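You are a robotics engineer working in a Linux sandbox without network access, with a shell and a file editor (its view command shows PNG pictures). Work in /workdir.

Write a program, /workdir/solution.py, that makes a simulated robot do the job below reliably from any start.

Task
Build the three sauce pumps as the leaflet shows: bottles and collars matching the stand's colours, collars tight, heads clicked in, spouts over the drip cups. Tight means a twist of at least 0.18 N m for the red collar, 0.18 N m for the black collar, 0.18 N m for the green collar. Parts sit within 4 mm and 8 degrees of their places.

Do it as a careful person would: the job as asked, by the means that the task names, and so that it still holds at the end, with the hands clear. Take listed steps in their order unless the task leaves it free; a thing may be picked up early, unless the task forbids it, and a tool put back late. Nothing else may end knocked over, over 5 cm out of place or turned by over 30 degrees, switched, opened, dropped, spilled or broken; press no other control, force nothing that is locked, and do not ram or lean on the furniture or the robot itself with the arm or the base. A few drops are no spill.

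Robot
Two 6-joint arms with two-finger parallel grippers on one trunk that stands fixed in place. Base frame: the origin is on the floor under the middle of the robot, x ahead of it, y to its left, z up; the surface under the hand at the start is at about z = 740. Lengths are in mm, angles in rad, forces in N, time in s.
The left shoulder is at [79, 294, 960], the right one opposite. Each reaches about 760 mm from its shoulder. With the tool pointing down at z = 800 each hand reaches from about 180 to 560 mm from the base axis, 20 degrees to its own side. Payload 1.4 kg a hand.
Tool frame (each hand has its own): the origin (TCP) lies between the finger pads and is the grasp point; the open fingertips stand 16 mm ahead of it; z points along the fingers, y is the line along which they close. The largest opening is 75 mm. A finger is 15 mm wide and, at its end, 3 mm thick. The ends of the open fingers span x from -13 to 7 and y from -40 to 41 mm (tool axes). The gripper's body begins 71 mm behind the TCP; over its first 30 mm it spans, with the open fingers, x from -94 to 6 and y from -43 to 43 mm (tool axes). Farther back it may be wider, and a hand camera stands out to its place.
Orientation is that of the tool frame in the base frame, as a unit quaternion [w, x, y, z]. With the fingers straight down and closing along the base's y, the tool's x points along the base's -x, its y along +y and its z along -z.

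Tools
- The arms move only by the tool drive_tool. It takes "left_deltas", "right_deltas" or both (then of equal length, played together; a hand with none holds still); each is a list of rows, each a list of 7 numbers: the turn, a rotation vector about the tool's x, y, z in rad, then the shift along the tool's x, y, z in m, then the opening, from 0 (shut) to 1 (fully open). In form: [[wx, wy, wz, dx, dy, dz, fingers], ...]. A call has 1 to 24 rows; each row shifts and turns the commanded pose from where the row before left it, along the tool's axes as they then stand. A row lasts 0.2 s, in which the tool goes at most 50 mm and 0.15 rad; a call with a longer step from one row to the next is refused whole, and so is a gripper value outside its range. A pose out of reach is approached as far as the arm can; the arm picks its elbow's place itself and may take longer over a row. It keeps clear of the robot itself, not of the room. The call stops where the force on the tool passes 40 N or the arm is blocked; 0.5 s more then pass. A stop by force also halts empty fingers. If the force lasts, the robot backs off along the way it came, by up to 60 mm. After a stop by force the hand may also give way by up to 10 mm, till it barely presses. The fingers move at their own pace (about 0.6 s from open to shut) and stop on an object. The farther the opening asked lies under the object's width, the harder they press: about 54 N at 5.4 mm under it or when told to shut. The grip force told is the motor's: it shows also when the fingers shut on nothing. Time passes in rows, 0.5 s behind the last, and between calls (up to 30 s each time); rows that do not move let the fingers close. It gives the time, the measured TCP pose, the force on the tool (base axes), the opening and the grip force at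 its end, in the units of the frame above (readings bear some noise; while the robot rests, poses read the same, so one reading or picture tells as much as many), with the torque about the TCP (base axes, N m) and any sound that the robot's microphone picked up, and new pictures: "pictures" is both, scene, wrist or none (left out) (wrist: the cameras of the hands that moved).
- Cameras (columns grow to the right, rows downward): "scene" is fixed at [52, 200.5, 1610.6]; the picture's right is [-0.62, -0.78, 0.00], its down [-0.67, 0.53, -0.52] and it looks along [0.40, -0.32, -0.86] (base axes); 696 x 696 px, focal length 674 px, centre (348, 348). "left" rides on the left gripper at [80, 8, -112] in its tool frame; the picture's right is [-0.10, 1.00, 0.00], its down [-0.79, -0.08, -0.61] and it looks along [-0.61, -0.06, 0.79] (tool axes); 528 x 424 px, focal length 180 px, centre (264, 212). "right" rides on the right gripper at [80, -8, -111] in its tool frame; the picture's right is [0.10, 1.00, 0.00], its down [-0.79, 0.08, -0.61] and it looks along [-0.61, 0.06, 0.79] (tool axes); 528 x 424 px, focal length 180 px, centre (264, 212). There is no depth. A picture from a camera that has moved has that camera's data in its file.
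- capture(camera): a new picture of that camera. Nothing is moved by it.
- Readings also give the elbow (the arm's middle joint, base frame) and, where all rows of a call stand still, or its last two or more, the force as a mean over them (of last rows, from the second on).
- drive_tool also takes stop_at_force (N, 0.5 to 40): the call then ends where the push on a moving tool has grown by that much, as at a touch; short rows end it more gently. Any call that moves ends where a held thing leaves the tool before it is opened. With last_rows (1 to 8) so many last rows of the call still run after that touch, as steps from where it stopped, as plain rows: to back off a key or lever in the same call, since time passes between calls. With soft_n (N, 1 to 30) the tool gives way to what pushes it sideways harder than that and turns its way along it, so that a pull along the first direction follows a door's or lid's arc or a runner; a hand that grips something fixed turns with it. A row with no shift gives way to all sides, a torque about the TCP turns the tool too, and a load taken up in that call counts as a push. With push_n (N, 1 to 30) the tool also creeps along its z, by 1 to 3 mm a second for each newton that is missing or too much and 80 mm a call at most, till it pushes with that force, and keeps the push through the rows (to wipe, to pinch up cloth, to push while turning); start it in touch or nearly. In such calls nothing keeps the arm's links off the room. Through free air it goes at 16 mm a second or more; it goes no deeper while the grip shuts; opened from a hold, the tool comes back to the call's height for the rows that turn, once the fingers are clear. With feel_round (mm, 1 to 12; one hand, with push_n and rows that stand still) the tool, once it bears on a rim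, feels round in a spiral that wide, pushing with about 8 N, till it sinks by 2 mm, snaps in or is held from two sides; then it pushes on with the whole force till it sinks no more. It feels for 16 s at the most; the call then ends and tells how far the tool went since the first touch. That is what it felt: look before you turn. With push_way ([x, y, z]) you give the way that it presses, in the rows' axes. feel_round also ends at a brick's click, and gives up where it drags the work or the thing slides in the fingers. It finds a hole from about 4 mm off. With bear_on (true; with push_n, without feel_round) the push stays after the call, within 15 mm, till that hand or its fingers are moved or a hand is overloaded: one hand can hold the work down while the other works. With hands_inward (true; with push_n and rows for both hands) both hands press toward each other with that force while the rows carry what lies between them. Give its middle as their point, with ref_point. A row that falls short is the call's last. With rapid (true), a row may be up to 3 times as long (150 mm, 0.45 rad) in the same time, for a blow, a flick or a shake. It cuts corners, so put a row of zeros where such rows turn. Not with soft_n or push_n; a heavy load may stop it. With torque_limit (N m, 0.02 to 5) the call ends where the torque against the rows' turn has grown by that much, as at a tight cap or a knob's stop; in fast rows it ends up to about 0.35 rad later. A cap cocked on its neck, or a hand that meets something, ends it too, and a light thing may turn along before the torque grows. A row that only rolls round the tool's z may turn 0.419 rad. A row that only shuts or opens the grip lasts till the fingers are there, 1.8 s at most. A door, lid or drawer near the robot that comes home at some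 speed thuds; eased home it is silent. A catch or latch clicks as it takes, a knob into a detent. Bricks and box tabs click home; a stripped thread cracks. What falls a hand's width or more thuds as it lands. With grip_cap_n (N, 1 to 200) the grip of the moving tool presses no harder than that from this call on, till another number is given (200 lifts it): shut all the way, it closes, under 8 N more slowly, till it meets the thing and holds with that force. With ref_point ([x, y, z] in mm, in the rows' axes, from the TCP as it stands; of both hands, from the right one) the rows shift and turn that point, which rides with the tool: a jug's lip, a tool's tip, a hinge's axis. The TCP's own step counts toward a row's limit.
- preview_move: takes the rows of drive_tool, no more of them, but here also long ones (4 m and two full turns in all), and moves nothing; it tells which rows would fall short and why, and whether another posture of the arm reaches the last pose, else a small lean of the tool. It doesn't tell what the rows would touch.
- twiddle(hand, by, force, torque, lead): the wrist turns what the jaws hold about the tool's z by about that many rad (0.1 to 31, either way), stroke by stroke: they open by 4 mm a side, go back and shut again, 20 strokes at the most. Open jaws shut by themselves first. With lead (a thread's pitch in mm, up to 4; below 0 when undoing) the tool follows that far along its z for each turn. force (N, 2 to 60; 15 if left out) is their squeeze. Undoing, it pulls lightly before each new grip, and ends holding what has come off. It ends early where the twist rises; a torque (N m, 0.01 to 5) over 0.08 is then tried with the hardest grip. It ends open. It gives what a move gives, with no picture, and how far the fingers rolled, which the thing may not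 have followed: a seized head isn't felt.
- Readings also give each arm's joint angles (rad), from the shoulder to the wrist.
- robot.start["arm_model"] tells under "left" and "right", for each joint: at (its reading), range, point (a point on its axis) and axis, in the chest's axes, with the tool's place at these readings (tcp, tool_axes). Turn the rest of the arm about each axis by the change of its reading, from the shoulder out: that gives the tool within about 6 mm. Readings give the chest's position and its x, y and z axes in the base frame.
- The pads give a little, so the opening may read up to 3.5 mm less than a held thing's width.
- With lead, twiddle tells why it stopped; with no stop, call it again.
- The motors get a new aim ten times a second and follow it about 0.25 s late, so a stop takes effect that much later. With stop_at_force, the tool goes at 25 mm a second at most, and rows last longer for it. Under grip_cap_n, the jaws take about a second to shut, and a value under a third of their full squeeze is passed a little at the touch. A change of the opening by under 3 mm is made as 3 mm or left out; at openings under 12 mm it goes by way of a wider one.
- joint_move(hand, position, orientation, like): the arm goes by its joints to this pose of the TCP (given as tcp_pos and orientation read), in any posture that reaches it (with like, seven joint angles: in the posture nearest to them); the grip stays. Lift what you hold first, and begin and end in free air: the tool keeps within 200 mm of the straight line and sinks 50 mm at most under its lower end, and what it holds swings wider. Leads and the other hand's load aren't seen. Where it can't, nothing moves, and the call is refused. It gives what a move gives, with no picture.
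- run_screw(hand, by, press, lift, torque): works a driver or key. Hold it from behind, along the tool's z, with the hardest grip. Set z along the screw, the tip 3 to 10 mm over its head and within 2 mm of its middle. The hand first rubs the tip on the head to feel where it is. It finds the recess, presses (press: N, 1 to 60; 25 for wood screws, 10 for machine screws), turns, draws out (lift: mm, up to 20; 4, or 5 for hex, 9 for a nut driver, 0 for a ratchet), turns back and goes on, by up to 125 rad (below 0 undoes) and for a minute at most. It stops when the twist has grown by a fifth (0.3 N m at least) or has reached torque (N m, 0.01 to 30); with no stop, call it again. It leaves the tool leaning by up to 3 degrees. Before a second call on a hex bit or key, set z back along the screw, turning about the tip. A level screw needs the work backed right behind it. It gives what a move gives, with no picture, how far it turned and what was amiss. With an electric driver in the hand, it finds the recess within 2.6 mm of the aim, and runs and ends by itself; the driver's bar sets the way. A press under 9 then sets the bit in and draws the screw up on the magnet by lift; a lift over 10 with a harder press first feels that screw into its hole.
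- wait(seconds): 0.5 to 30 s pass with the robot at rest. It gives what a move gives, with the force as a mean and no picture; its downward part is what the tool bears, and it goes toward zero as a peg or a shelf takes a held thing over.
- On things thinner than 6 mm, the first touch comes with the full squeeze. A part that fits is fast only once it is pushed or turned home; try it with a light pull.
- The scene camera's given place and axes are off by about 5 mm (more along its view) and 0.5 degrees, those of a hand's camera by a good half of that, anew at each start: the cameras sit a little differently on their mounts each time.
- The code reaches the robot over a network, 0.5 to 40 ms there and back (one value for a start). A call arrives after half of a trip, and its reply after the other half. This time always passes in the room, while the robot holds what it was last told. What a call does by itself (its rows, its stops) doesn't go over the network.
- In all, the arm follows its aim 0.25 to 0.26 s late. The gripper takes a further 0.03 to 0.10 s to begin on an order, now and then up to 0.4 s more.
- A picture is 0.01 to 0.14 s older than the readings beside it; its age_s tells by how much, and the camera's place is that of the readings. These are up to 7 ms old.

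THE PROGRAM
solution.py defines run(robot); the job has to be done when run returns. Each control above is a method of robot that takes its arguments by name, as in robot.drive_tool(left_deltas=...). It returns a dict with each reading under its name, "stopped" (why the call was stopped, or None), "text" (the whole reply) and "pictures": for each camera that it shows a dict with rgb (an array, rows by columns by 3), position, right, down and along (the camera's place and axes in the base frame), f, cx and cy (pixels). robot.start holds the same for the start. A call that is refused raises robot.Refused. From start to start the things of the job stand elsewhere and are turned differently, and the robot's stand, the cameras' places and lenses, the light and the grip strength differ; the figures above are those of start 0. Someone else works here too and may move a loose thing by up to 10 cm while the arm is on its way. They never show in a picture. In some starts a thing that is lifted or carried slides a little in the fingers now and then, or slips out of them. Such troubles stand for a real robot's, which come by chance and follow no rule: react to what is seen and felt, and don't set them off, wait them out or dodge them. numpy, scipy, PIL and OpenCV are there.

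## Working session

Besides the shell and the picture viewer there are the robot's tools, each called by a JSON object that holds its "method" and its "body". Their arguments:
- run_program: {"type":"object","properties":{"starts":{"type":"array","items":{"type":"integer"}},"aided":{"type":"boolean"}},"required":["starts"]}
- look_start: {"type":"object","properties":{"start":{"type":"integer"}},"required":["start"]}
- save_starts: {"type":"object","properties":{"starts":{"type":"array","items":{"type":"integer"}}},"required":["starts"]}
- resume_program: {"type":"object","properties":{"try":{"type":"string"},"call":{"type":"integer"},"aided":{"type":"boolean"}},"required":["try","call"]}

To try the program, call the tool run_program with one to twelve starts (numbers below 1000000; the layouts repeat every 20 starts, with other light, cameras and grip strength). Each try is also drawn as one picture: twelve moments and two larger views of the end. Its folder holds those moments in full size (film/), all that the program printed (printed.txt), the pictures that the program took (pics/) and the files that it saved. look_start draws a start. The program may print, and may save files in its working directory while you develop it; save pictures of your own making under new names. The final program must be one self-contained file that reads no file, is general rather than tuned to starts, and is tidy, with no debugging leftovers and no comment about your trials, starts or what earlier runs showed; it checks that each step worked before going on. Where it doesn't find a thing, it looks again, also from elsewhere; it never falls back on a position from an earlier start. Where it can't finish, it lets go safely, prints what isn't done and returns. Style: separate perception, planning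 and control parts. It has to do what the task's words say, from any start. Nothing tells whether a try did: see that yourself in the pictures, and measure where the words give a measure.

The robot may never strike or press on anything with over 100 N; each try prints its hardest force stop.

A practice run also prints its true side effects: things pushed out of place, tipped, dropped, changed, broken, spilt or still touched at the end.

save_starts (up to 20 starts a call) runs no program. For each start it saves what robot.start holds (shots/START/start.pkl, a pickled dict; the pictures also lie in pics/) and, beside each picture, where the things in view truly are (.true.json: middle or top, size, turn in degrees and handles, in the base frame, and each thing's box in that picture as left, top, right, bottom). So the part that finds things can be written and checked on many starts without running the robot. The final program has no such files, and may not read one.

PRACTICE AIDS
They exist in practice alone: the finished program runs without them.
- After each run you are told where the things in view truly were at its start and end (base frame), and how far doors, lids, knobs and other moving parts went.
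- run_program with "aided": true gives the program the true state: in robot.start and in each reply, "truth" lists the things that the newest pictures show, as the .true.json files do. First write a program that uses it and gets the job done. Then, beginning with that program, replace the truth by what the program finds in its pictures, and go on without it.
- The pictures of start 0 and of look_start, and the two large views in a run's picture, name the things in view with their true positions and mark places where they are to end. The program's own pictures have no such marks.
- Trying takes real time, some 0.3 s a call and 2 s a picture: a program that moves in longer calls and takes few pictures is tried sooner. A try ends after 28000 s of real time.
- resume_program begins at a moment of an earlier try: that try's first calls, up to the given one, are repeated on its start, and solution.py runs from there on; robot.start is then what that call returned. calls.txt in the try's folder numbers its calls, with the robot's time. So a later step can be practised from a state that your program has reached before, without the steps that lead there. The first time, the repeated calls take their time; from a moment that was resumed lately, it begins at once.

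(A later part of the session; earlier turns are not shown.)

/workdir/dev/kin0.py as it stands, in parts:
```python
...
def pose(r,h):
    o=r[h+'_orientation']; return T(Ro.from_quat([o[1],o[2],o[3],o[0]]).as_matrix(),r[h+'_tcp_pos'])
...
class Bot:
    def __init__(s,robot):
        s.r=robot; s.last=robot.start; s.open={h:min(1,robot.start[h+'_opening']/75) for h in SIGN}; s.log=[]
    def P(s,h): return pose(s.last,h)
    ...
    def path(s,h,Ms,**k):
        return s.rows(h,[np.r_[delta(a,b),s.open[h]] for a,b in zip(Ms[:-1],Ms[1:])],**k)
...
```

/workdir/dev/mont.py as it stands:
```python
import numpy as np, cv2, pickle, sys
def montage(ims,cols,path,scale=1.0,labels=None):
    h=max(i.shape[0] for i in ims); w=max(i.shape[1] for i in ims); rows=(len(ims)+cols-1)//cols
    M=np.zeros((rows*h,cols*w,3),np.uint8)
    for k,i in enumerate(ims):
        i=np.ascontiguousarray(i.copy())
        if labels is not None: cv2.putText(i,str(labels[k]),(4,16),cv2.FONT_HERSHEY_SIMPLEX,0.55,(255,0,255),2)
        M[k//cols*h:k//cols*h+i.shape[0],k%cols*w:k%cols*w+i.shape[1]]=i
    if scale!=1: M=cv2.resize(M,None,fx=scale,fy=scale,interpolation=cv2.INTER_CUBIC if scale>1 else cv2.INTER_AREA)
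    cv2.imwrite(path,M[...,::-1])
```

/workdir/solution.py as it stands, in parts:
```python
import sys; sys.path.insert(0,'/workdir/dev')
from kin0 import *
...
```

View /tmp/a.png

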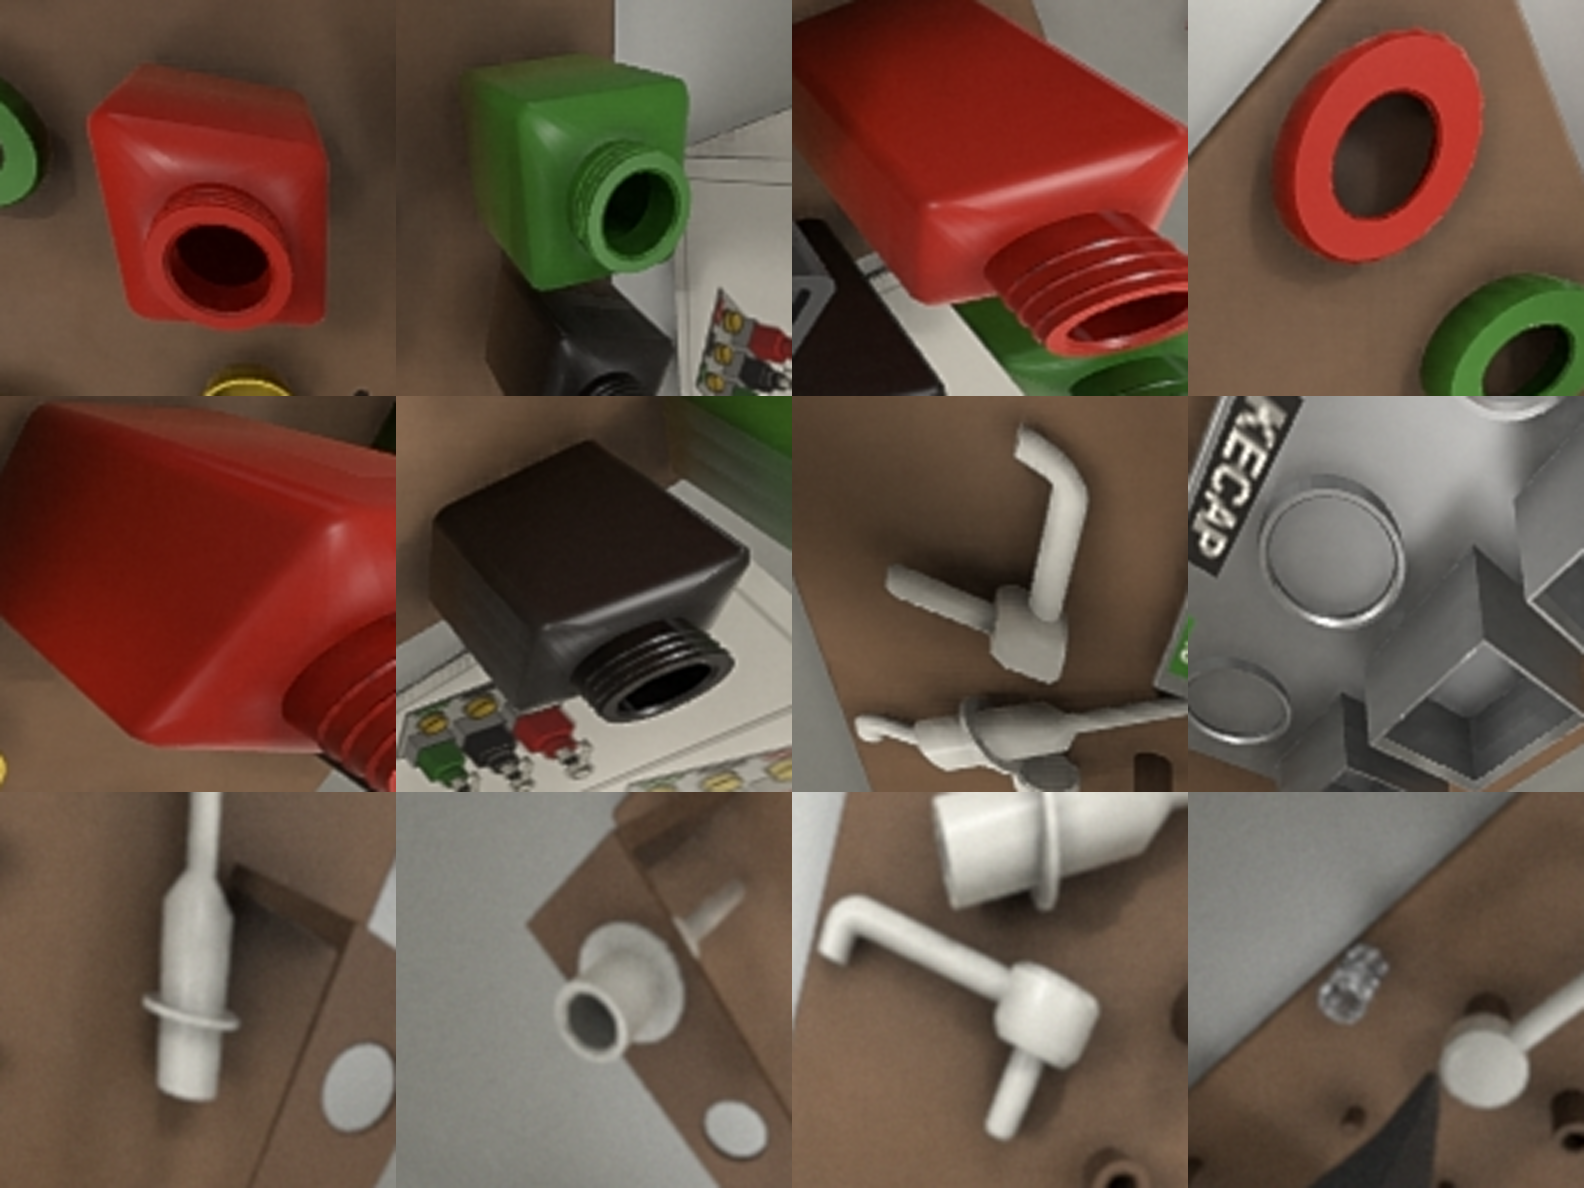

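```bash
cd /workdir; cat > src/a_geometry.py <<'E'
"""Builds three sauce pumps in their stand, in the leaflet's order.

The file runs from the bottom layer up: geometry, models, perception, planning, control and the job itself.
Lengths are in mm, angles in rad and poses are 4 x 4 matrices in the base frame unless a name says otherwise.
"""
import itertools
from dataclasses import dataclass, field

import cv2
import numpy as np
from scipy import ndimage
from scipy.optimize import linear_sum_assignment
from scipy.spatial import ConvexHull
from scipy.spatial.transform import Rotation

# ======================================================================================================================
# Geometry
# ======================================================================================================================

EX, EY, EZ = np.eye(3)
DEG = np.pi / 180


def unit(v):
    v = np.asarray(v, float)
    return v / np.maximum(np.linalg.norm(v, axis=-1, keepdims=True), 1e-12)


def norm(v):
    return np.linalg.norm(v, axis=-1)


def wrap(angle, period=2 * np.pi):
    return (angle + period / 2) % period - period / 2


def rot(vector):
    """Rotation matrices of rotation vectors."""
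    vector = np.asarray(vector, float)
    return Rotation.from_rotvec(vector.reshape(-1, 3)).as_matrix().reshape(vector.shape[:-1] + (3, 3))


def rot_about(axis, angle):
    return rot(np.asarray(angle, float)[..., None] * axis)


def rotvec(matrix):
    return Rotation.from_matrix(matrix.reshape(-1, 3, 3)).as_rotvec().reshape(matrix.shape[:-2] + (3,))


def rot_between(a, b):
    """The shortest rotation that takes direction a to direction b."""
    axis = np.cross(a, b)
    return rot(unit(axis) * np.arctan2(norm(axis), np.dot(a, b)))


def angle_between(a, b):
    return np.arccos(np.clip(np.sum(unit(a) * unit(b), -1), -1, 1))


def frame(rotation=np.eye(3), origin=(0, 0, 0)):
    rotation, origin = np.asarray(rotation, float), np.asarray(origin, float)
    out = np.zeros(np.broadcast_shapes(rotation.shape[:-2], origin.shape[:-1]) + (4, 4))
    out[..., :3, :3], out[..., :3, 3], out[..., 3, 3] = rotation, origin, 1
    return out


def shift(vector):
    return frame(origin=vector)


def upright(origin, yaw=0.0):
    return frame(rot_about(EZ, yaw), origin)


def axes_from(z, y):
    """Rotation whose z axis is z and whose y axis is as near to y as may be."""
    z = unit(z)
    x = unit(np.cross(y, z))
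    return np.stack(np.broadcast_arrays(x, np.cross(z, x), z), -1)


def across(axis):
    return unit(np.cross(axis, EX if abs(unit(axis)[0]) < 0.9 else EY))


def inverse(pose):
    back = np.swapaxes(pose[..., :3, :3], -1, -2)
    return frame(back, -(back @ pose[..., :3, 3:])[..., 0])


def apply(pose, points):
    """Points (3,) or (n, 3) carried by one pose or by a stack of poses."""
    points = np.asarray(points, float)
    if points.ndim == 1:
        return pose[..., :3, :3] @ points + pose[..., :3, 3]
    return points @ np.swapaxes(pose[..., :3, :3], -1, -2) + pose[..., None, :3, 3]


def turned(pose, rotation, pivot):
    """The pose after a rotation, given in the outer frame, about a point."""
    return frame(rotation, pivot - rotation @ pivot) @ pose


def blend(a, b, fractions):
    """Poses on the straight way from a to b."""
    t = np.asarray(fractions, float)[..., None]
    return frame(a[:3, :3] @ rot(t * rotvec(a[:3, :3].T @ b[:3, :3])), a[:3, 3] + t * (b[:3, 3] - a[:3, 3]))


def gap_between(a, b):
    """Distance and angle between two poses."""
    return norm(a[:3, 3] - b[:3, 3]), norm(rotvec(a[:3, :3].T @ b[:3, :3]))


def heading(direction):
    return np.arctan2(direction[..., 1], direction[..., 0])


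def circle_points(centre, axis, radius, count):
    u = across(axis)
    angles = (np.arange(count)[:, None] + 0.5) * 2 * np.pi / count
    outward = np.cos(angles) * u + np.sin(angles) * np.cross(unit(axis), u)
    return np.asarray(centre, float) + radius * outward, outward


class Solid:
    """A convex piece, the hull of its corners."""

    def __init__(self, corners):
        hull = ConvexHull(corners)
        self.corners = np.asarray(corners, float)[hull.vertices]
        self.triangles = np.asarray(corners, float)[hull.simplices]
        self.planes = hull.equations[np.unique(np.round(hull.equations, 3), axis=0, return_index=True)[1]]
        self.centre = (self.corners.min(0) + self.corners.max(0)) / 2
        self.radius = norm(self.corners - self.centre).max()

    def distance(self, points):
        """Signed distance; it is on the short side next to corners."""
        return (points @ self.planes[:, :3].T + self.planes[:, 3]).max(-1)

    def entry(self, eye, rays, shrink):
        """Where eye + t * ray enters the solid, as t; infinite for a miss."""
        rate = rays @ self.planes[:, :3].T
        rate[np.abs(rate) < 1e-9] = 1e-9
        t = -(self.planes[:, :3] @ eye + self.planes[:, 3] + shrink) / rate
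        enter = np.where(rate < 0, t, 0).max(-1)
        return np.where(enter < np.where(rate > 0, t, np.inf).min(-1), enter, np.inf)


class Shape:
    """Solids for sight lines and clearances, and the edges that a picture shows of them.

    An edge sample is a row: point, direction, radius, slope, tint. With a radius it stands for the two outlines of a
    round rod about that point. Its tint names the colour that lies along it.
    """

    def __init__(self, tint=0):
        self.solids, self.tint = [], tint
        self.edges = np.zeros((0, 9))

    def _add_edges(self, points, directions, radii=0.0, slope=0.0, tint=None):
        rows = np.zeros((len(points), 9))
        rows[:, :3], rows[:, 3:6], rows[:, 6], rows[:, 7] = points, directions, radii, slope
        rows[:, 8] = self.tint if tint is None else tint
        self.edges = np.vstack([self.edges, rows])
        return self

    def line(self, a, b, step, tint=None):
        a, b = np.asarray(a, float), np.asarray(b, float)
        count = max(1, int(round(norm(b - a) / step)))
        return self._add_edges(a + (np.arange(count)[:, None] + 0.5) / count * (b - a), unit(b - a), tint=tint)

    def outline(self, corners, step, tint=None):
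        for a, b in zip(corners, np.roll(corners, -1, 0)):
            self.line(a, b, step, tint)
        return self

    def circle(self, centre, radius, count, axis=EZ, tint=None):
        points, outward = circle_points(centre, axis, radius, count)
        return self._add_edges(points, np.cross(unit(axis), outward), tint=tint)

    def hull(self, corners):
        self.solids.append(Solid(corners))
        return self

    def box(self, low, high):
        return self.hull(list(itertools.product(*zip(low, high))))

    def rod(self, a, b, radius, end_radius=None, count=0, solid=True):
        """A round rod or cone from a to b, with count samples on its outline."""
        a, b = np.asarray(a, float), np.asarray(b, float)
        end_radius = radius if end_radius is None else end_radius
        if solid:
            sides = 16 if max(radius, end_radius) > 13 else 12 if max(radius, end_radius) > 6 else 8
            self.hull(np.vstack([circle_points(a, b - a, radius, sides)[0],
                                 circle_points(b, b - a, end_radius, sides)[0]]))
        t = (np.arange(count) + 0.5) / max(count, 1)
        return self._add_edges(a + t[:, None] * (b - a), unit(b - a), radius + t * (end_radius - radius),
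                               (end_radius - radius) / norm(b - a))

    def finish(self):
        self.corners = np.vstack([s.corners for s in self.solids])
        self.centre = (self.corners.min(0) + self.corners.max(0)) / 2
        self.radius = norm(self.corners - self.centre).max()
        self.centres = np.array([s.centre for s in self.solids])
        self.radii = np.array([s.radius for s in self.solids])
        return self

    def skin(self, step):
        """Points about step apart on the surface."""
        found = []
        for solid in self.solids:
            for a, b, c in solid.triangles:
                count = int(np.ceil(2 * max(norm(b - a), norm(c - a), norm(c - b)) / step))
                i, j = np.nonzero(np.add.outer(np.arange(count + 1), np.arange(count + 1)) <= count)
                found.append(a + np.outer(i / count, b - a) + np.outer(j / count, c - a))
        points = np.vstack([self.corners] + found)
        points = points[np.min([s.distance(points) for s in self.solids], 0) > -0.2]
        return points[np.sort(np.unique(np.floor(points / step), axis=0, return_index=True)[1])]

    def distance(self, points, reach):
        """Signed distance of points in the shape's frame, cut off at reach."""
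        out = np.full(len(points), float(reach))
        for solid in self.solids:
            low, high = solid.corners.min(0) - reach, solid.corners.max(0) + reach
            near = np.flatnonzero(((points > low) & (points < high)).all(-1))
            if len(near):
                out[near] = np.minimum(out[near], solid.distance(points[near]))
        return out

    def entry(self, eye, rays, shrink):
        """Where each ray from the eye first meets the shape, as a multiple of the ray."""
        out = np.full(len(rays), np.inf)
        offsets = self.centres - eye
        along = unit(rays) @ offsets.T
        passes = (np.sum(offsets ** 2, -1) - along ** 2 < self.radii ** 2) & (along > -self.radii)
        for k in np.flatnonzero(passes.any(0)):
            near = np.flatnonzero(passes[:, k])
            out[near] = np.minimum(out[near], self.solids[k].entry(eye, rays[near], shrink))
        return out


@dataclass(eq=False)
class Body:
    shape: Shape
    pose: np.ndarray

    @property
    def middle(self):
        return apply(self.pose, self.shape.centre)


def first_hits(bodies, eye, rays, shrink=0.0):
    """For each ray from the eye, the multiple of it at which it first meets a body, and that body's index."""
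    depth, which = np.full(len(rays), np.inf), np.full(len(rays), -1)
    directions = unit(rays)
    for k, body in enumerate(bodies):
        offset = body.middle - eye
        along = directions @ offset
        near = np.flatnonzero((offset @ offset - along ** 2 < body.shape.radius ** 2) & (along > -body.shape.radius))
        if len(near):
            t = body.shape.entry(apply(inverse(body.pose), eye), rays[near] @ body.pose[:3, :3], shrink)
            closer = t < depth[near]
            depth[near[closer]], which[near[closer]] = t[closer], k
    return depth, which
E
cat > dev/fit0.py <<'E'
"""first edge fitter, for measuring geometry"""
import sys; sys.path.insert(0,'/workdir/src'); sys.path.insert(0,'/workdir/dev')
from a_geometry import *
import pickle, kin0
from mont import montage
np.set_printoptions(precision=2,suppress=True,linewidth=200)
class View:
    def __init__(s,pic,mask=None):
        s.rgb=pic['rgb']; s.f=pic['f']; s.c=np.array([pic['cx'],pic['cy']])-0.5
        R=np.c_[pic['right'],pic['down'],pic['along']]; u,_,vt=np.linalg.svd(R); s.pose=frame(u@vt,pic['position']); s.pose0=s.pose.copy()
        im=cv2.GaussianBlur(s.rgb.astype(np.float32),(0,0),0.6); s.im=im; s.mask=mask
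    def project(s,X):
        C=apply(inverse(s.pose),X); z=np.maximum(C[...,2:],1e-3); return C[...,:2]/z*s.f+s.c,C[...,2]
def edge_points(body,eye):
    e=body.shape.edges; P=apply(body.pose,e[:,:3]); D=e[:,3:6]@body.pose[:3,:3].T; ids=np.arange(len(e))
    l=e[:,6]>0
    if not l.any(): return P,D,ids,np.zeros(len(P))
    c,a,r,k=P[l],D[l],e[l,6:7],e[l,7:8]; v=eye-c; h=np.sum(v*a,-1,keepdims=True); w=v-h*a; d=norm(w)[:,None]; w=w/d
    cs=(r+k*h)/d; ok=np.abs(cs[:,0])<0.97; cs=np.clip(cs,-1,1); sn=np.sqrt(1-cs**2); t=np.cross(a,w)
    out=[(P[~l],D[~l],ids[~l],np.zeros((~l).sum()))]
    for sg in (1,-1):
        n=cs*w+sg*sn*t; out.append(((c+r*n),unit(a+k*n),ids[l],np.where(ok,sg,9)))
    return [np.concatenate(x) for x in zip(*out)]
def visible(view,body,occ):
    eye=view.pose[:3,3]; P,D,ids,sg=edge_points(body,eye); uv,z=view.project(P); H,W=view.rgb.shape[:2]
    ok=(z>15)&(uv[:,0]>3)&(uv[:,1]>3)&(uv[:,0]<W-4)&(uv[:,1]<H-4)&(sg!=9)
    i=np.flatnonzero(ok)
    if view.mask is not None: i=i[~view.mask[uv[i,1].round().astype(int),uv[i,0].round().astype(int)]]
    t,_=first_hits(occ,eye,P[i]-eye,0.25); i=i[t>1-1.0/norm(P[i]-eye)]
    tang=view.project(P[i]+D[i]*0.5)[0]-uv[i]; n=unit(np.c_[-tang[:,1],tang[:,0]])
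    return i,P[i],uv[i],n
def peaks(view,uv,n,K):
    t=np.arange(-K-1,K+1.01,0.5); tg=np.c_[n[:,1],-n[:,0]]; prof=0
    for o in(-1,0,1):
        q=(uv[:,None]+t[None,:,None]*n[:,None]+o*tg[:,None]).astype(np.float32)
        prof=prof+cv2.remap(view.im,q[...,0],q[...,1],cv2.INTER_CUBIC,borderMode=cv2.BORDER_REPLICATE)/3
    d=prof[:,2:]-prof[:,:-2]; m=d.mean(-1,keepdims=True); s=np.sqrt(m[...,0]**2+4*((d-m)**2).sum(-1)); t=t[1:-1]
    a,b,c=s[:,:-2],s[:,1:-1],s[:,2:]; pk=(b>a)&(b>=c); off=t[1:-1]+0.25*(a-c)/np.minimum(a-2*b+c,-1e-6)*pk
    return off,np.where(pk,b,0)
def choose(off,st,cur,sig):
    sc=st**2/(st**2+8**2)*np.sqrt(st)*np.exp(-0.5*((off-cur[:,None])/sig)**2); j=sc.argmax(1); r=np.arange(len(j)); s=st[r,j]
    res=off[r,j]-cur; return res,s**2/(s**2+8**2)*np.exp(-0.5*(res/sig)**2)
def jac(view,P,n,pivot):
    C=apply(inverse(view.pose),P); g=np.c_[n*view.f/C[:,2:],-np.sum(n*C[:,:2],-1)*view.f/C[:,2]**2]@view.pose[:3,:3].T
    return np.c_[np.cross(P-pivot,g),g]
def step(pose,x,pivot): return shift(x[3:])@turned(pose,rot(x[:3]),pivot)
def fit_cam(view,bodies,occ,sigs=(8,4,2,1,0.7),prior=(0.1,20)):
    for sig in sigs:
        P,uv,n=[np.concatenate(x) for x in zip(*[visible(view,b,occ)[1:] for b in bodies])]
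        if len(P)<10: return 0,0,0
        off,st=peaks(view,uv,n,np.ceil(sig*2.5)); piv=view.pose[:3,3].copy(); J=-jac(view,P,n,piv); x=np.zeros(6)
        for it in range(6):
            res,w=choose(off,st,J@x,sig); H=J.T@(J*w[:,None])/sig**2+np.diag(np.r_[[prior[0]]*3,[prior[1]]*3]**-2.); x+=np.linalg.solve(H,J.T@(w*res)/sig**2)
        view.pose=step(view.pose,x,piv)
    return len(P),w.sum()/len(P),np.sqrt((w*res**2).sum()/w.sum())
def fit_body(views,body,occ,sigs=(3,2,1,0.7),prior=np.r_[.2,.2,.2,10,10,10]):
    for sig in sigs:
        piv=body.middle; Js,offs,sts=[],[],[]
        for v in views:
            _,P,uv,n=visible(v,body,occ)
            if len(P)<3: continue
            off,st=peaks(v,uv,n,np.ceil(sig*2.5)); Js.append(jac(v,P,n,piv)); offs.append(off); sts.append(st)
        J,off,st=map(np.concatenate,(Js,offs,sts)); x=np.zeros(6)
        for it in range(6):
            res,w=choose(off,st,J@x,sig); H=J.T@(J*w[:,None])/sig**2+np.diag(prior**-2.); x+=np.linalg.solve(H,J.T@(w*res)/sig**2)
        body.pose=step(body.pose,x,piv)
    return len(J),w.sum()/len(J),np.sqrt((w*res**2).sum()/w.sum())
def draw(view,bodies,occ,sc=2,box=None,col=(0,255,255)):
    x0,y0,x1,y1=box or (0,0,view.rgb.shape[1],view.rgb.shape[0])
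    M=np.array([[sc,0,(0.5-x0)*sc-0.5],[0,sc,(0.5-y0)*sc-0.5]],float)
    im=cv2.warpAffine(view.rgb,M,(int((x1-x0)*sc),int((y1-y0)*sc)),flags=cv2.INTER_CUBIC)
    for b in bodies:
        _,P,uv,n=visible(view,b,occ)
        for p in uv@M[:,:2].T+M[:,2]: cv2.circle(im,tuple((p*16).round().astype(int)),16,col,-1,cv2.LINE_AA,4)
    return im
def rect(x0,x1,y0,y1,z): return np.array([[x0,y0,z],[x1,y0,z],[x1,y1,z],[x0,y1,z]],float)
FX=dict(bx=160,by=360,bt=10,sx=0,sy=0,px0=-53,px1=97,py=124,pt=3,pitch=80,kx=57,kw=31,kh=35,ki=29,rx=-9,rr=23,rri=21,rh=7,lx0=-51,lx1=-38,lw=30,
  hy=-255,hp=55,gx=35,gr=3.5,gh=10,cx=-40,cr=8,ci=5,ch=25,ax=125,aw=20,al=84,ah=104,at=3,ar=12,aleg=6)
def fixture(g):
    g=type('G',(),g); s=Shape()
    s.box((-g.bx,-g.by,-g.bt),(g.bx,g.by,0)).outline(rect(-g.bx,g.bx,-g.by,g.by,0),8.01).outline(rect(-g.bx,g.bx,-g.by,g.by,-g.bt),8.01)
    s.box((g.px0,g.sy-g.py,0),(g.px1,g.sy+g.py,g.pt))
    def ol(c,n):
        for a,b in zip(c,np.roll(c,-1,0)): s.line(a,b,norm(b-a)/n)
    s.edges=s.edges[:0]; ol(rect(-g.bx,g.bx,-g.by,g.by,0),60); ol(rect(-g.bx,g.bx,-g.by,g.by,-g.bt),60)
    ol(rect(g.px0,g.px1,g.sy-g.py,g.sy+g.py,g.pt),30); ol(rect(g.px0,g.px1,g.sy-g.py,g.sy+g.py,0),30)
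    for k in(-1,0,1):
        y=g.sy+k*g.pitch
        for a,b in(((-g.kw,-g.kw),(g.kw,-g.ki)),((-g.kw,g.ki),(g.kw,g.kw)),((-g.kw,-g.kw),(-g.ki,g.kw)),((g.ki,-g.kw),(g.kw,g.kw))): s.box((g.kx+a[0],y+a[1],0),(g.kx+b[0],y+b[1],g.kh))
        c=rect(g.kx-g.kw,g.kx+g.kw,y-g.kw,y+g.kw,g.kh); ol(c,8); ol(rect(g.kx-g.ki,g.kx+g.ki,y-g.ki,y+g.ki,g.kh),8)
        for p in c: s.line(p,(p[0],p[1],g.pt),(g.kh-g.pt)/6)
        s.circle((g.rx,y,g.rh),g.rr,20).circle((g.rx,y,g.rh),g.rri,20)
        ol(rect(g.lx0,g.lx1,y-g.lw,y+g.lw,g.pt),6)
        y=g.hy+k*g.hp
        s.rod((g.gx,y,0),(g.gx,y,g.gh),g.gr,count=3).circle((g.gx,y,g.gh),g.gr,6).rod((g.cx,y,0),(g.cx,y,g.ch),g.cr,count=5).circle((g.cx,y,g.ch),g.cr,10).circle((g.cx,y,g.ch),g.ci,10).circle((g.cx,y,0),g.cr,10)
        s.circle((g.ax,y,g.ah),g.ar,16)
    s.box((g.ax-g.aw,g.hy-g.al,g.ah-g.at),(g.ax+g.aw,g.hy+g.al,g.ah)); c=rect(g.ax-g.aw,g.ax+g.aw,g.hy-g.al,g.hy+g.al,g.ah); ol(c,12)
    for p in c: s.line(p,(p[0],p[1],0),g.ah/12)
    for p in rect(g.ax-g.aw,g.ax+g.aw,g.hy-g.al+g.aleg,g.hy+g.al-g.aleg,g.ah-g.at): s.line(p,(p[0],p[1],0),(g.ah-g.at)/12)
    ol(rect(g.ax-g.aw,g.ax+g.aw,g.hy-g.al+g.aleg,g.hy+g.al-g.aleg,g.ah-g.at),12)
    for k in(-1,1): s.box((g.ax-g.aw,g.hy+k*g.al,0),(g.ax+g.aw,g.hy+k*(g.al-g.aleg),g.ah))
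    return s.finish()
def load(path):
    L=pickle.load(open(path,'rb')); masks={}
    for h in('left','right'):
        ims=[l['pic']['rgb'].mean(-1) for l in L if l['cam']==h and l['read'][h+'_opening']>70]
        if ims:
            m=(np.percentile(ims,85,axis=0)<85); m[:170]=0; masks[h]=cv2.dilate(m.astype(np.uint8),np.ones((9,9)))>0
    V=[View(l['pic'],masks.get(l['cam'])) for l in L]
    for v,l in zip(V,L): v.rec=l; v.cam=l['cam']
    return V
E
cat > /tmp/t.py <<'E'
import sys; sys.path.insert(0,'/workdir/dev')
from fit0 import *
V=load('/workdir/runs/003_start0/log.pkl')
F=Body(fixture(FX),shift((490,-190,750)))
for i,v in enumerate(V):
    r=fit_cam(v,[F],[F],sigs=(12,8,6,4,2,1,0.7) if v.cam!='scene' else (4,2,1,.7))
    D=inverse(v.pose0)@v.pose
    print(i,v.cam,np.array(r),rotvec(D[:3,:3])/DEG,D[:3,3])
montage([draw(V[3],[F],[F],2,(130,90,658,514))]+[draw(V[i],[F],[F],2) for i in (8,)],1,'/tmp/a.png')
E
python3 /tmp/t.py
```

```text
0 scene [1246.      0.62    0.45] [ 0.98  0.08 -0.31] [-13.36  16.72   4.94]
1 left [902.     0.6    0.43] [-1.28  0.52  0.48] [  0.48 -13.55   2.24]
2 right [679.     0.41   0.54] [ 3.25 -1.06  2.11] [29.83  9.62  5.77]
3 scene [1246.      0.65    0.45] [ 0.93 -0.02 -0.28] [-11.69  15.72   3.72]
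4 left [362.     0.66   0.4 ] [-1.55  1.13  0.11] [ -6.08 -15.21  -6.06]
5 right [764.     0.48   0.54] [2.24 1.06 2.43] [21.04 -8.92 -6.79]
6 right [737.     0.41   0.57] [3.98 0.07 0.68] [-9.26  4.53  3.86]
7 right [633.     0.41   0.51] [ 3.68 -0.37  0.77] [-7.49  3.79  1.92]
8 right [616.     0.4    0.55] [3.77 0.72 0.65] [-10.64   0.43   6.82]
9 right [582.     0.41   0.51] [ 3.39 -1.55 -0.24] [-5.03 -0.89  7.05]
10 right [446.     0.17   0.52] [ 4.59 -2.19 -2.21] [ 11.05 -13.11  25.74]
11 right [578.     0.48   0.55] [ 6.37 -4.58 -2.62] [11.69 13.17 14.63]
12 right [854.     0.39   0.57] [ 4.66 -1.45 -1.92] [-0.17 -7.51 11.  ]
13 right [533.     0.44   0.57] [-0.01 -3.96 -3.28] [ -1.46 -11.19  17.61]
14 right [522.     0.55   0.51] [0.41 4.29 2.95] [ -1.24 -19.21  12.75]
15 right [291.     0.39   0.46] [ 4.6  -2.99 -0.72] [ 4.67 -1.01  5.92]
16 right [847.     0.49   0.51] [1.73 4.17 3.65] [-3.31 -7.91 17.44]
17 right [770.     0.46   0.55] [6.21 0.93 1.62] [ 6.86 14.49  9.53]
18 right [624.     0.43   0.54] [5.38 0.33 1.56] [10.29 11.82  5.44]
19 right [655.     0.4    0.58] [3.43 2.08 2.97] [1.58 1.86 7.92]
20 right [306.     0.17   0.57] [-5.97 -6.31 -4.32] [ 33.55 -26.81 -21.2 ]
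21 right [563.     0.48   0.5 ] [1.21 4.02 4.05] [-6.95  7.71 12.48]
22 right [616.     0.5    0.52] [3.39 1.22 1.82] [1.25 4.19 5.95]
23 right [415.     0.45   0.48] [ 1.17 -3.57 -2.  ] [10.85 -9.46 -1.65]
24 right [315.     0.38   0.51] [-0.98  1.25  3.21] [-0.55 -4.98 13.8 ]
25 right [658.     0.4    0.59] [ 3.43 -0.35  0.57] [-2.4   2.64  6.63]
26 right [542.     0.39   0.54] [ 0.78 -3.88 -2.02] [ 8.4  -6.64  7.13]
27 right [363.     0.47   0.5 ] [0.24 4.34 4.38] [-11.92  -9.4    1.49]
28 right [609.     0.25   0.59] [5.95 1.88 1.4 ] [ -8.66  18.81 -21.87]
29 right [275.     0.47   0.49] [ 2.65 -0.3  -1.67] [-27.22 -17.46  14.79]
30 right [288.     0.58   0.43] [4.09 0.35 0.88] [-19.82  -4.92   3.34]
31 right [719.     0.52   0.5 ] [3.39 1.16 2.07] [7.32 5.96 7.25]
32 left [431.     0.59   0.42] [ 1.07 -1.88 -1.09] [ 9.37 -1.65  4.4 ]
33 left [869.     0.55   0.5 ] [-1.67  0.91  0.69] [ -1.46 -15.64  -0.45]
34 left [795.     0.53   0.51] [-1.04  0.83  0.38] [  1.52 -11.78   1.99]
35 left [795.     0.52   0.51] [-0.82  0.17  0.61] [ 4.02 -9.85  6.84]
36 left [819.     0.43   0.57] [0.68 3.14 1.35] [-12.3   -6.99  11.8 ]
37 left [523.     0.4    0.48] [ 1.64 -3.74 -2.58] [22.58 -0.16 -3.81]
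38 left [723.     0.58   0.5 ] [-0.82  0.63  0.96] [  0.4  -12.36  -3.05]
39 left [762.     0.51   0.54] [-0.08  0.31  0.25] [  5.7  -13.96  -5.63]
40 left [741.     0.51   0.51] [-0.01  0.05  0.3 ] [  7.02 -11.55  -5.38]
41 left [761.     0.49   0.55] [-0.09  0.07  0.48] [  5.09 -11.61  -5.84]
42 scene [1246.      0.48    0.46] [ 0.86 -0.1  -0.33] [-9.97 14.4   2.81]
```

View /tmp/a.png

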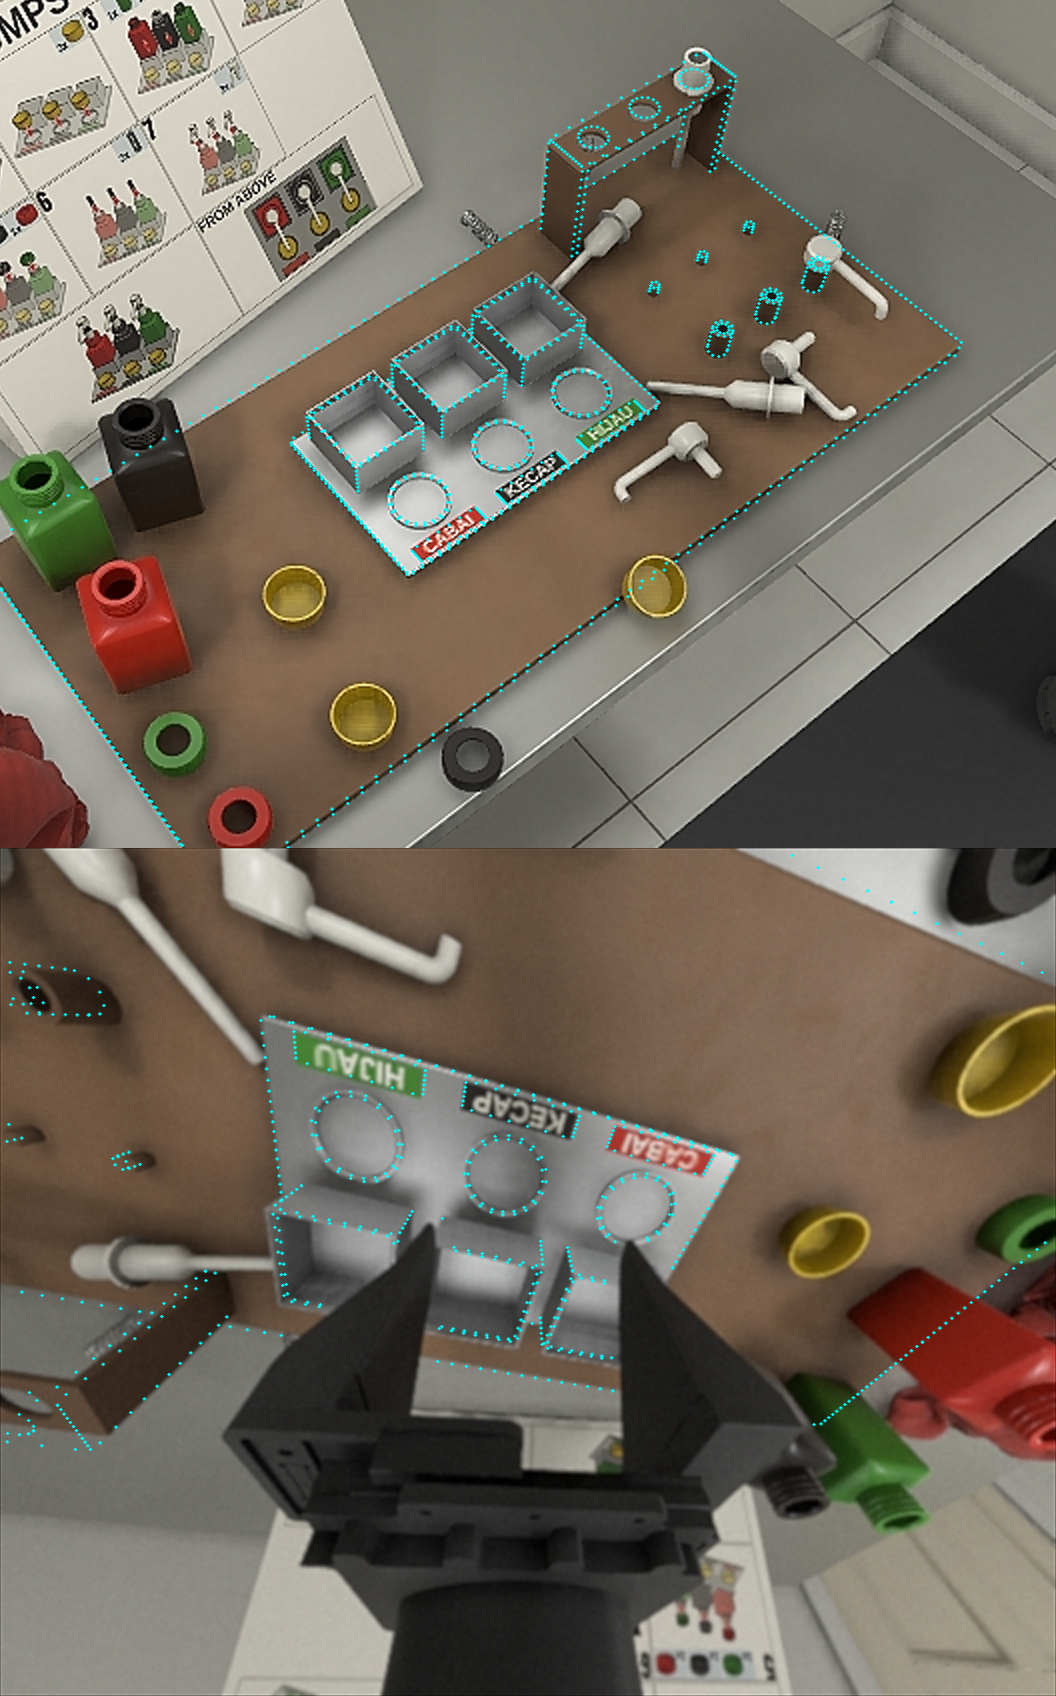

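```bash
cd /workdir; cat >> dev/fit0.py <<'E'
def bundle(g,keys,make,views,sig,cams=True,others=lambda v:[],poses=None,prior=3.0):
    """make(g)->Shape; v.poses = list of poses of that shape in the view"""
    S=make(g); Sk=[make({**g,k:g[k]+0.05}) for k in keys]; nk=len(keys); data=[]
    for v in views:
        eye=v.pose[:3,3].copy(); occ=[Body(S,p) for p in v.poses]+others(v)
        for p in v.poses:
            i,P,uv,n=visible(v,Body(S,p),occ)
            if len(P)<5: continue
            off,st=peaks(v,uv,n,np.ceil(sig*2.5)); Jc=jac(v,P,n,eye)
            Jg=np.stack([np.sum(Jc[:,3:]*(edge_points(Body(s,p),eye)[0][i]-P),-1)/0.05 for s in Sk],1)
            if cams: data.append([v,eye,Jg,-Jc,off,st,np.zeros(6)])
            else: data.append([p,apply(p,S.centre),Jg,jac(v,P,n,apply(p,S.centre)),off,st,None])
    if not cams:
        grp={}
        for d in data: grp.setdefault(id(d[0]),[]).append(d)
        data=[[x[0][0],x[0][1]]+[np.concatenate([d[k] for d in x]) for k in(2,3,4,5)]+[np.zeros(6)] for x in grp.values()]
    xg=np.zeros(nk)
    for it in range(6):
        Hs=np.eye(nk)/prior**2*30; bs=np.zeros(nk); keep=[]; W=E=N=0
        for d in data:
            _,_,Jg,Jc,off,st,xc=d; res,w=choose(off,st,Jg@xg+Jc@xc,sig); W+=w.sum(); E+=(w*res**2).sum(); N+=len(w); w=w/sig**2
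            A=np.linalg.inv(Jc.T@(Jc*w[:,None])+np.diag(np.r_[[.1]*3,[10]*3]**-2.)); B=Jc.T@(Jg*w[:,None]); c=Jc.T@(w*res)
            Hs+=Jg.T@(Jg*w[:,None])-B.T@A@B; bs+=Jg.T@(w*res)-B.T@A@c; keep.append((A,B,c))
        dg=np.linalg.solve(Hs,bs); xg+=dg
        for d,(A,B,c) in zip(data,keep): d[6]=d[6]+A@(c-B@dg)
    for d in data:
        if cams: d[0].pose=step(d[0].pose,d[6],d[1])
        else: d[0][:]=step(d[0],d[6],d[1])
    for k,x in zip(keys,xg): g[k]=round(g[k]+x,2)
    return W/N,np.sqrt(E/W)
E
cat > /tmp/t.py <<'E'
import sys; sys.path.insert(0,'/workdir/dev')
from fit0 import *
g=dict(FX); S=fixture(g); SV=[]; offs={}
for s in range(20):
    v=View(pickle.load(open(f'/workdir/shots/{s}/start.pkl','rb'))['pictures']['scene']); v.cam='scene'; best=[]
    for dx in(-50,0,50):
        for dy in(-50,0,50,100,150):
            F=Body(S,shift((490+dx,-190+dy,750))); v.pose=v.pose0.copy(); r=fit_cam(v,[F],[F],sigs=(5,2,1),prior=(.01,5)); best.append((r[1],dx,dy,v.pose.copy()))
    best.sort(key=lambda x:-x[0]); print(s,[(round(b[0],2),)+b[1:3] for b in best[:2]]); v.pose=best[0][3]; v.poses=[shift((490+best[0][1],-190+best[0][2],750))]; SV.append(v); offs[s]=best[0][1:3]
keys=[k for k in g if k not in('sx','pitch','bt')]
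for sig in(3,2,2,1.5,1,1,0.7):
    print(bundle(g,keys,fixture,SV,sig))
print(g)
V=[v for v in load('/workdir/runs/003_start0/log.pkl') if v.cam!='scene']
F=Body(fixture(g),shift((490,-190,750))); ok=[]
for v in V:
    r=fit_cam(v,[F],[F],sigs=(12,8,6,4,2,1,0.7)); v.poses=[F.pose]
    if r[1]>0.45: ok.append(v)
print(len(ok))
for sig in(1.5,1,1,0.7,0.7):
    print(bundle(g,keys,fixture,SV+ok,sig))
print({k:float(v) for k,v in g.items()})
pickle.dump((g,offs,[v.pose for v in SV]),open('/workdir/dev/g1.pkl','wb'))
F=Body(fixture(g),shift((490,-190,750)))
montage([draw(V[i],[F],[F],2) for i in (6,15,12,24)],2,'/tmp/a.png',0.75)
E
time python3 /tmp/t.py | sed 's/np.float64//g'
```

```text
0 [((0.7), 0, 0), ((0.39), 0, 50)]
1 [((0.59), 0, -50), ((0.36), 0, 50)]
2 [((0.48), -50, 50), ((0.32), -50, 0)]
3 [((0.79), 50, 150), ((0.43), 50, 50)]
4 [((0.49), -50, 50), ((0.29), -50, 0)]
5 [((0.57), -50, -50), ((0.3), -50, 0)]
6 [((0.65), 0, 50), ((0.41), 0, 100)]
7 [((0.67), -50, 0), ((0.37), -50, 50)]
8 [((0.71), 0, -50), ((0.4), 0, 0)]
9 [((0.73), -50, 100), ((0.37), -50, 50)]
10 [((0.45), -50, -50), ((0.31), -50, 0)]
11 [((0.79), -50, 100), ((0.41), -50, 0)]
12 [((0.62), 0, 50), ((0.37), 0, 100)]
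13 [((0.6), 0, 0), ((0.33), 0, -50)]
14 [((0.64), 0, 0), ((0.39), 0, 100)]
15 [((0.66), -50, 50), ((0.38), -50, 100)]
16 [((0.76), -50, 0), ((0.45), -50, 100)]
17 [((0.75), -50, 50), ((0.41), -50, 150)]
18 [((0.47), 0, 0), ((0.28), 50, 0)]
19 [((0.59), 0, -50), ((0.33), 0, 0)]
((0.8064543384932061), (1.0071966062314741))
((0.7611214296056977), (0.7813684087187586))
((0.7570599644336257), (0.7782413101400987))
((0.7334154518969322), (0.6052218546097942))
((0.7082360699766754), (0.4250771642586714))Traceback (most recent call last):
  File "/tmp/t.py", line 12, in <module>
    print(bundle(g,keys,fixture,SV,sig))
          ~~~~~~^^^^^^^^^^^^^^^^^^^^^^^
  File "/workdir/dev/fit0.py", line 114, in bundle
    S=make(g); Sk=[make({**g,k:g[k]+0.05}) for k in keys]; nk=len(keys); data=[]
  File "/workdir/dev/fit0.py", line 101, in fixture
    for k in(-1,1): s.box((g.ax-g.aw,g.hy+k*g.al,0),(g.ax+g.aw,g.hy+k*(g.al-g.aleg),g.ah))
                    ~~~~~^^^^^^^^^^^^^^^^^^^^^^^^^^^^^^^^^^^^^^^^^^^^^^^^^^^^^^^^^^^^^^^^^
  File "/workdir/src/a_geometry.py", line 188, in box
    return self.hull(list(itertools.product(*zip(low, high))))
           ~~~~~~~~~^^^^^^^^^^^^^^^^^^^^^^^^^^^^^^^^^^^^^^^^^^
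  File "/workdir/src/a_geometry.py", line 184, in hull
    self.solids.append(Solid(corners))
                       ~~~~~^^^^^^^^^
  File "/workdir/src/a_geometry.py", line 131, in __init__
    hull = ConvexHull(corners)
  File "scipy/spatial/_qhull.pyx", line 2492, in scipy.spatial._qhull.ConvexHull.__init__
  File "scipy/spatial/_qhull.pyx", line 356, in scipy.spatial._qhull._Qhull.__init__
scipy.spatial._qhull.QhullError: QH6154 Qhull precision error: Initial simplex is flat (facet 1 is coplanar with the interior point)

While executing:  | qhull i Qt
Options selected for Qhull 2020.2.r 2020/08/31:
  run-id 1806167016  incidence  Qtriangulate  _pre-merge  _zero-centrum
  _max-width 1e+02  Error-roundoff 4.7e-13  _one-merge 3.3e-12
  _near-inside 1.6e-11  Visible-distance 9.4e-13  U-max-coplanar 9.4e-13
  Width-outside 1.9e-12  _wide-facet 5.6e-12  _maxoutside 3.8e-12

precision problems (corrected unless 'Q0' or an error)
      2 degenerate hyperplanes recomputed with gaussian elimination
      2 nearly singular or axis-parallel hyperplanes
      2 zero divisors during back substitute
      3 zero divisors during gaussian elimination

The input to qhull appears to be less than 3 dimensional, or a
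computation has overflowed.

Qhull could not construct a clearly convex simplex from points:
- p2(v4): 1.1e+02 -3.4e+02     0
- p1(v3): 1.1e+02 -3.4e+02 1e+02
- p4(v2): 1.5e+02 -3.4e+02     0
- p0(v1): 1.1e+02 -3.4e+02     0

The center point is coplanar with a facet, or a vertex is coplanar
with a neighboring facet.  The maximum round off error for
computing distances is 4.7e-13.  The center point, facets and distances
to the center point are as follows:

center point    115.5   -340.1    24.91

facet p1 p4 p0 distance=    0
facet p2 p4 p0 distance=    0
facet p2 p1 p0 distance= -9.9
facet p2 p1 p4 distance=    0

These points either have a maximum or minimum x-coordinate, or
they maximize the determinant for k coordinates.  Trial points
are first selected from points that maximize a coordinate.

The min and max coordinates for each dimension are:
  0:     105.6     145.3  difference= 39.68
  1:    -340.1  -2.225e-308  difference= 340.1
  2:         0     99.64  difference= 99.64

If the input should be full dimensional, you have several options that
may determine an initial simplex:
  - use 'QJ'  to joggle the input and make it full dimensional
  - use 'QbB' to scale the points to the unit cube
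  - use 'QR0' to randomly rotate the input for different maximum points
  - use 'Qs'  to search all points for the initial simplex
  - use 'En'  to specify a maximum roundoff error less than 4.7e-13.
  - trace execution with 'T3' to see the determinant for each point.

If the input is lower dimensional:
  - use 'QJ' to joggle the input and make it full dimensional
  - use 'Qbk:0Bk:0' to delete coordinate k from the input.  You should
    pick the coordinate with the least range.  The hull will have the
    correct topology.
  - determine the flat containing the points, rotate the points
    into a coordinate plane, and delete the other coordinates.
  - add one or more points to make the input full dimensional.


real	0m14.138s
user	0m14.658s
sys	0m0.234s
```

View /tmp/a.png

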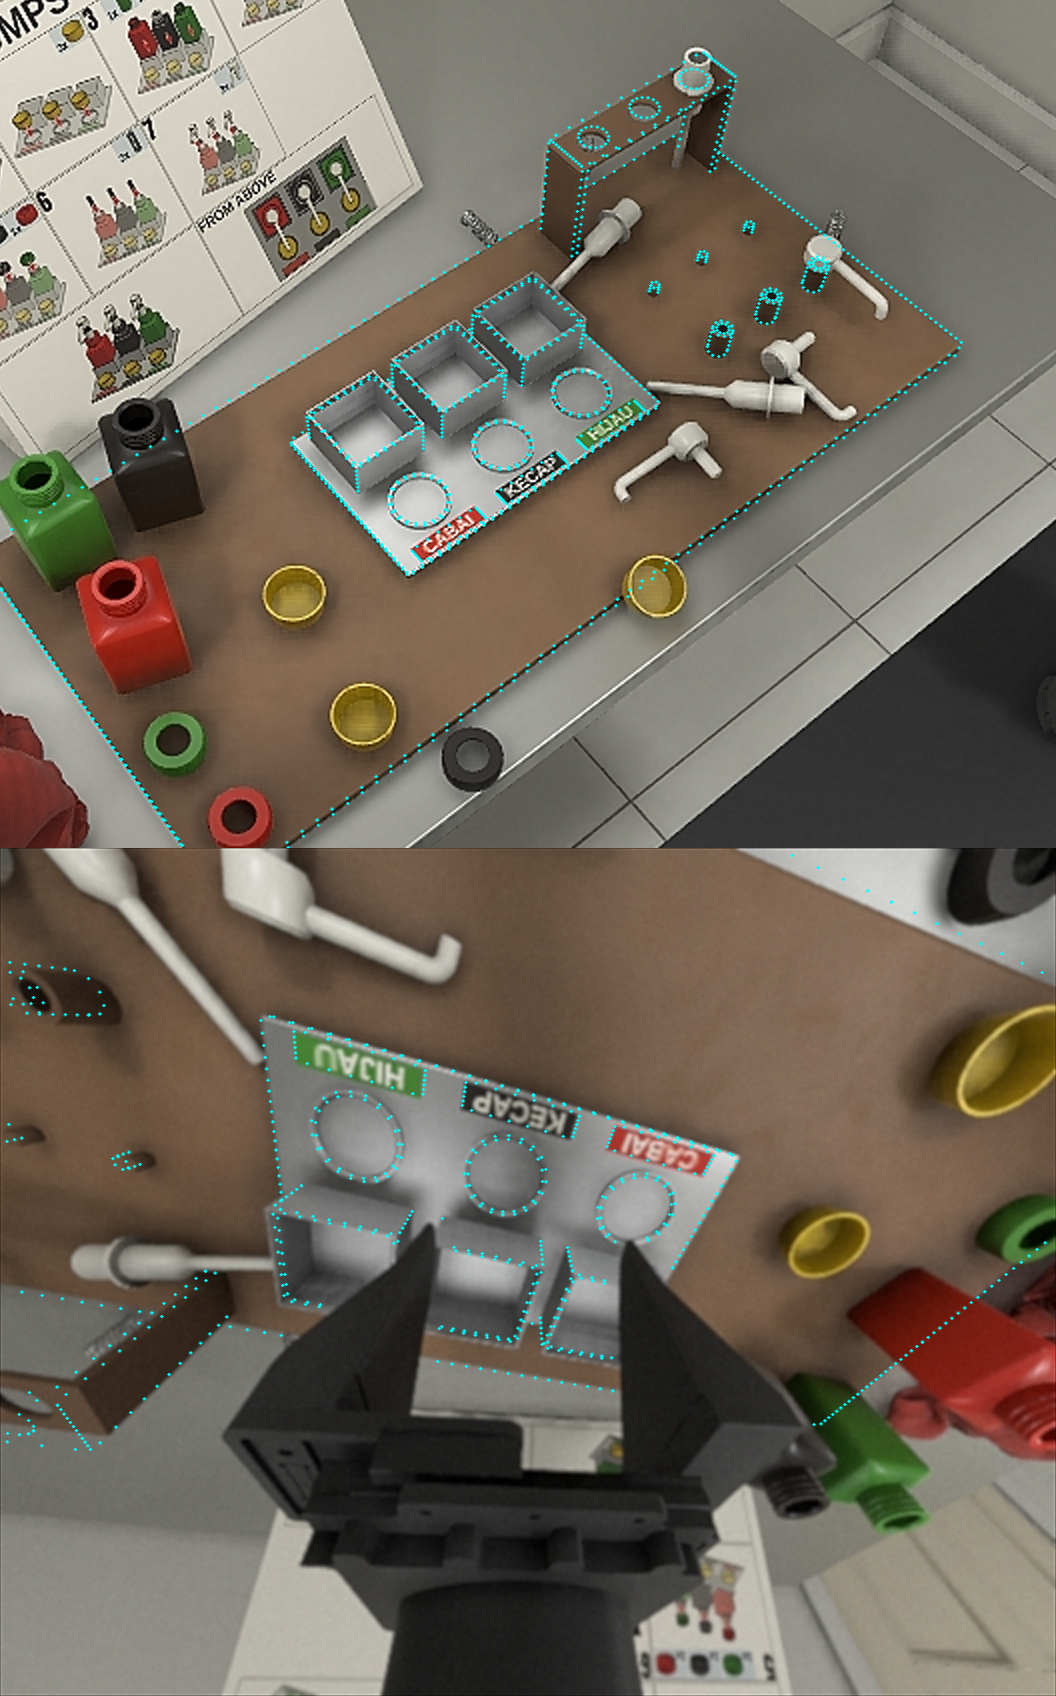

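```bash
cd /workdir; sed -i "s/('sx','pitch','bt')/('sx','pitch','bt','aleg','at','pt')/; s/; print(s,\[(round.*best\[:2\]\])//" /tmp/t.py; sed -i 's/aleg=6/aleg=3/' dev/fit0.py; time python3 /tmp/t.py 2>&1 | sed 's/np.float64//g' | tail -16 | cut -c1-900
```

```text
((0.8051813984760374), (1.018671019747764))
((0.7604872738587227), (0.7926070964768989))
((0.7608809578908935), (0.7865851857118282))
((0.7341170367554603), (0.6348926564526323))
((0.6868377026121139), (0.47610572230484277))
((0.687887068456703), (0.4704167833629352))
((0.6318823183795403), (0.3786472814349552))
{'bx': (158.62), 'by': (359.26), 'bt': 10, 'sx': 0, 'sy': (0.17), 'px0': (-52.21), 'px1': (100.02), 'py': (123.81), 'pt': 3, 'pitch': 80, 'kx': (56.2), 'kw': (31.15), 'kh': (39.16), 'ki': (30.98), 'rx': (-9.44), 'rr': (22.04), 'rri': (22.04), 'rh': (7.14), 'lx0': (-52.65), 'lx1': (-35.63), 'lw': (29.84), 'hy': (-254.77), 'hp': (55.0), 'gx': (36.08), 'gr': (4.39), 'gh': (11.52), 'cx': (-38.94), 'cr': (9.27), 'ci': (5.14), 'ch': (24.99), 'ax': (125.54), 'aw': (20.05), 'al': (84.5), 'ah': (98.23), 'at': 3, 'ar': (10.7), 'aleg': 3}
36
((0.710940807885703), (0.6528818478279665))
((0.655820539379634), (0.5182439070029918))
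((0.655823112898075), (0.5164626915386995))
((0.5891404695714205), (0.42259050917914787))
((0.5898515325230711), (0.4191482325612943))
{'bx': 158.27, 'by': 359.08, 'bt': 10.0, 'sx': 0.0, 'sy': -0.29, 'px0': -52.39, 'px1': 99.84, 'py': 123.85, 'pt': 3.0, 'pitch': 80.0, 'kx': 56.58, 'kw': 31.19, 'kh': 39.7, 'ki': 30.98, 'rx': -9.28, 'rr': 21.95, 'rri': 21.95, 'rh': 6.78, 'lx0': -52.75, 'lx1': -35.78, 'lw': 29.71, 'hy': -254.86, 'hp': 54.94, 'gx': 36.06, 'gr': 4.33, 'gh': 11.04, 'cx': -38.83, 'cr': 9.26, 'ci': 5.07, 'ch': 24.9, 'ax': 125.51, 'aw': 20.13, 'al': 84.17, 'ah': 98.39, 'at': 3.0, 'ar': 10.78, 'aleg': 3.0}
real	0m23.481s
user	0m25.045s
sys	0m0.417s
```

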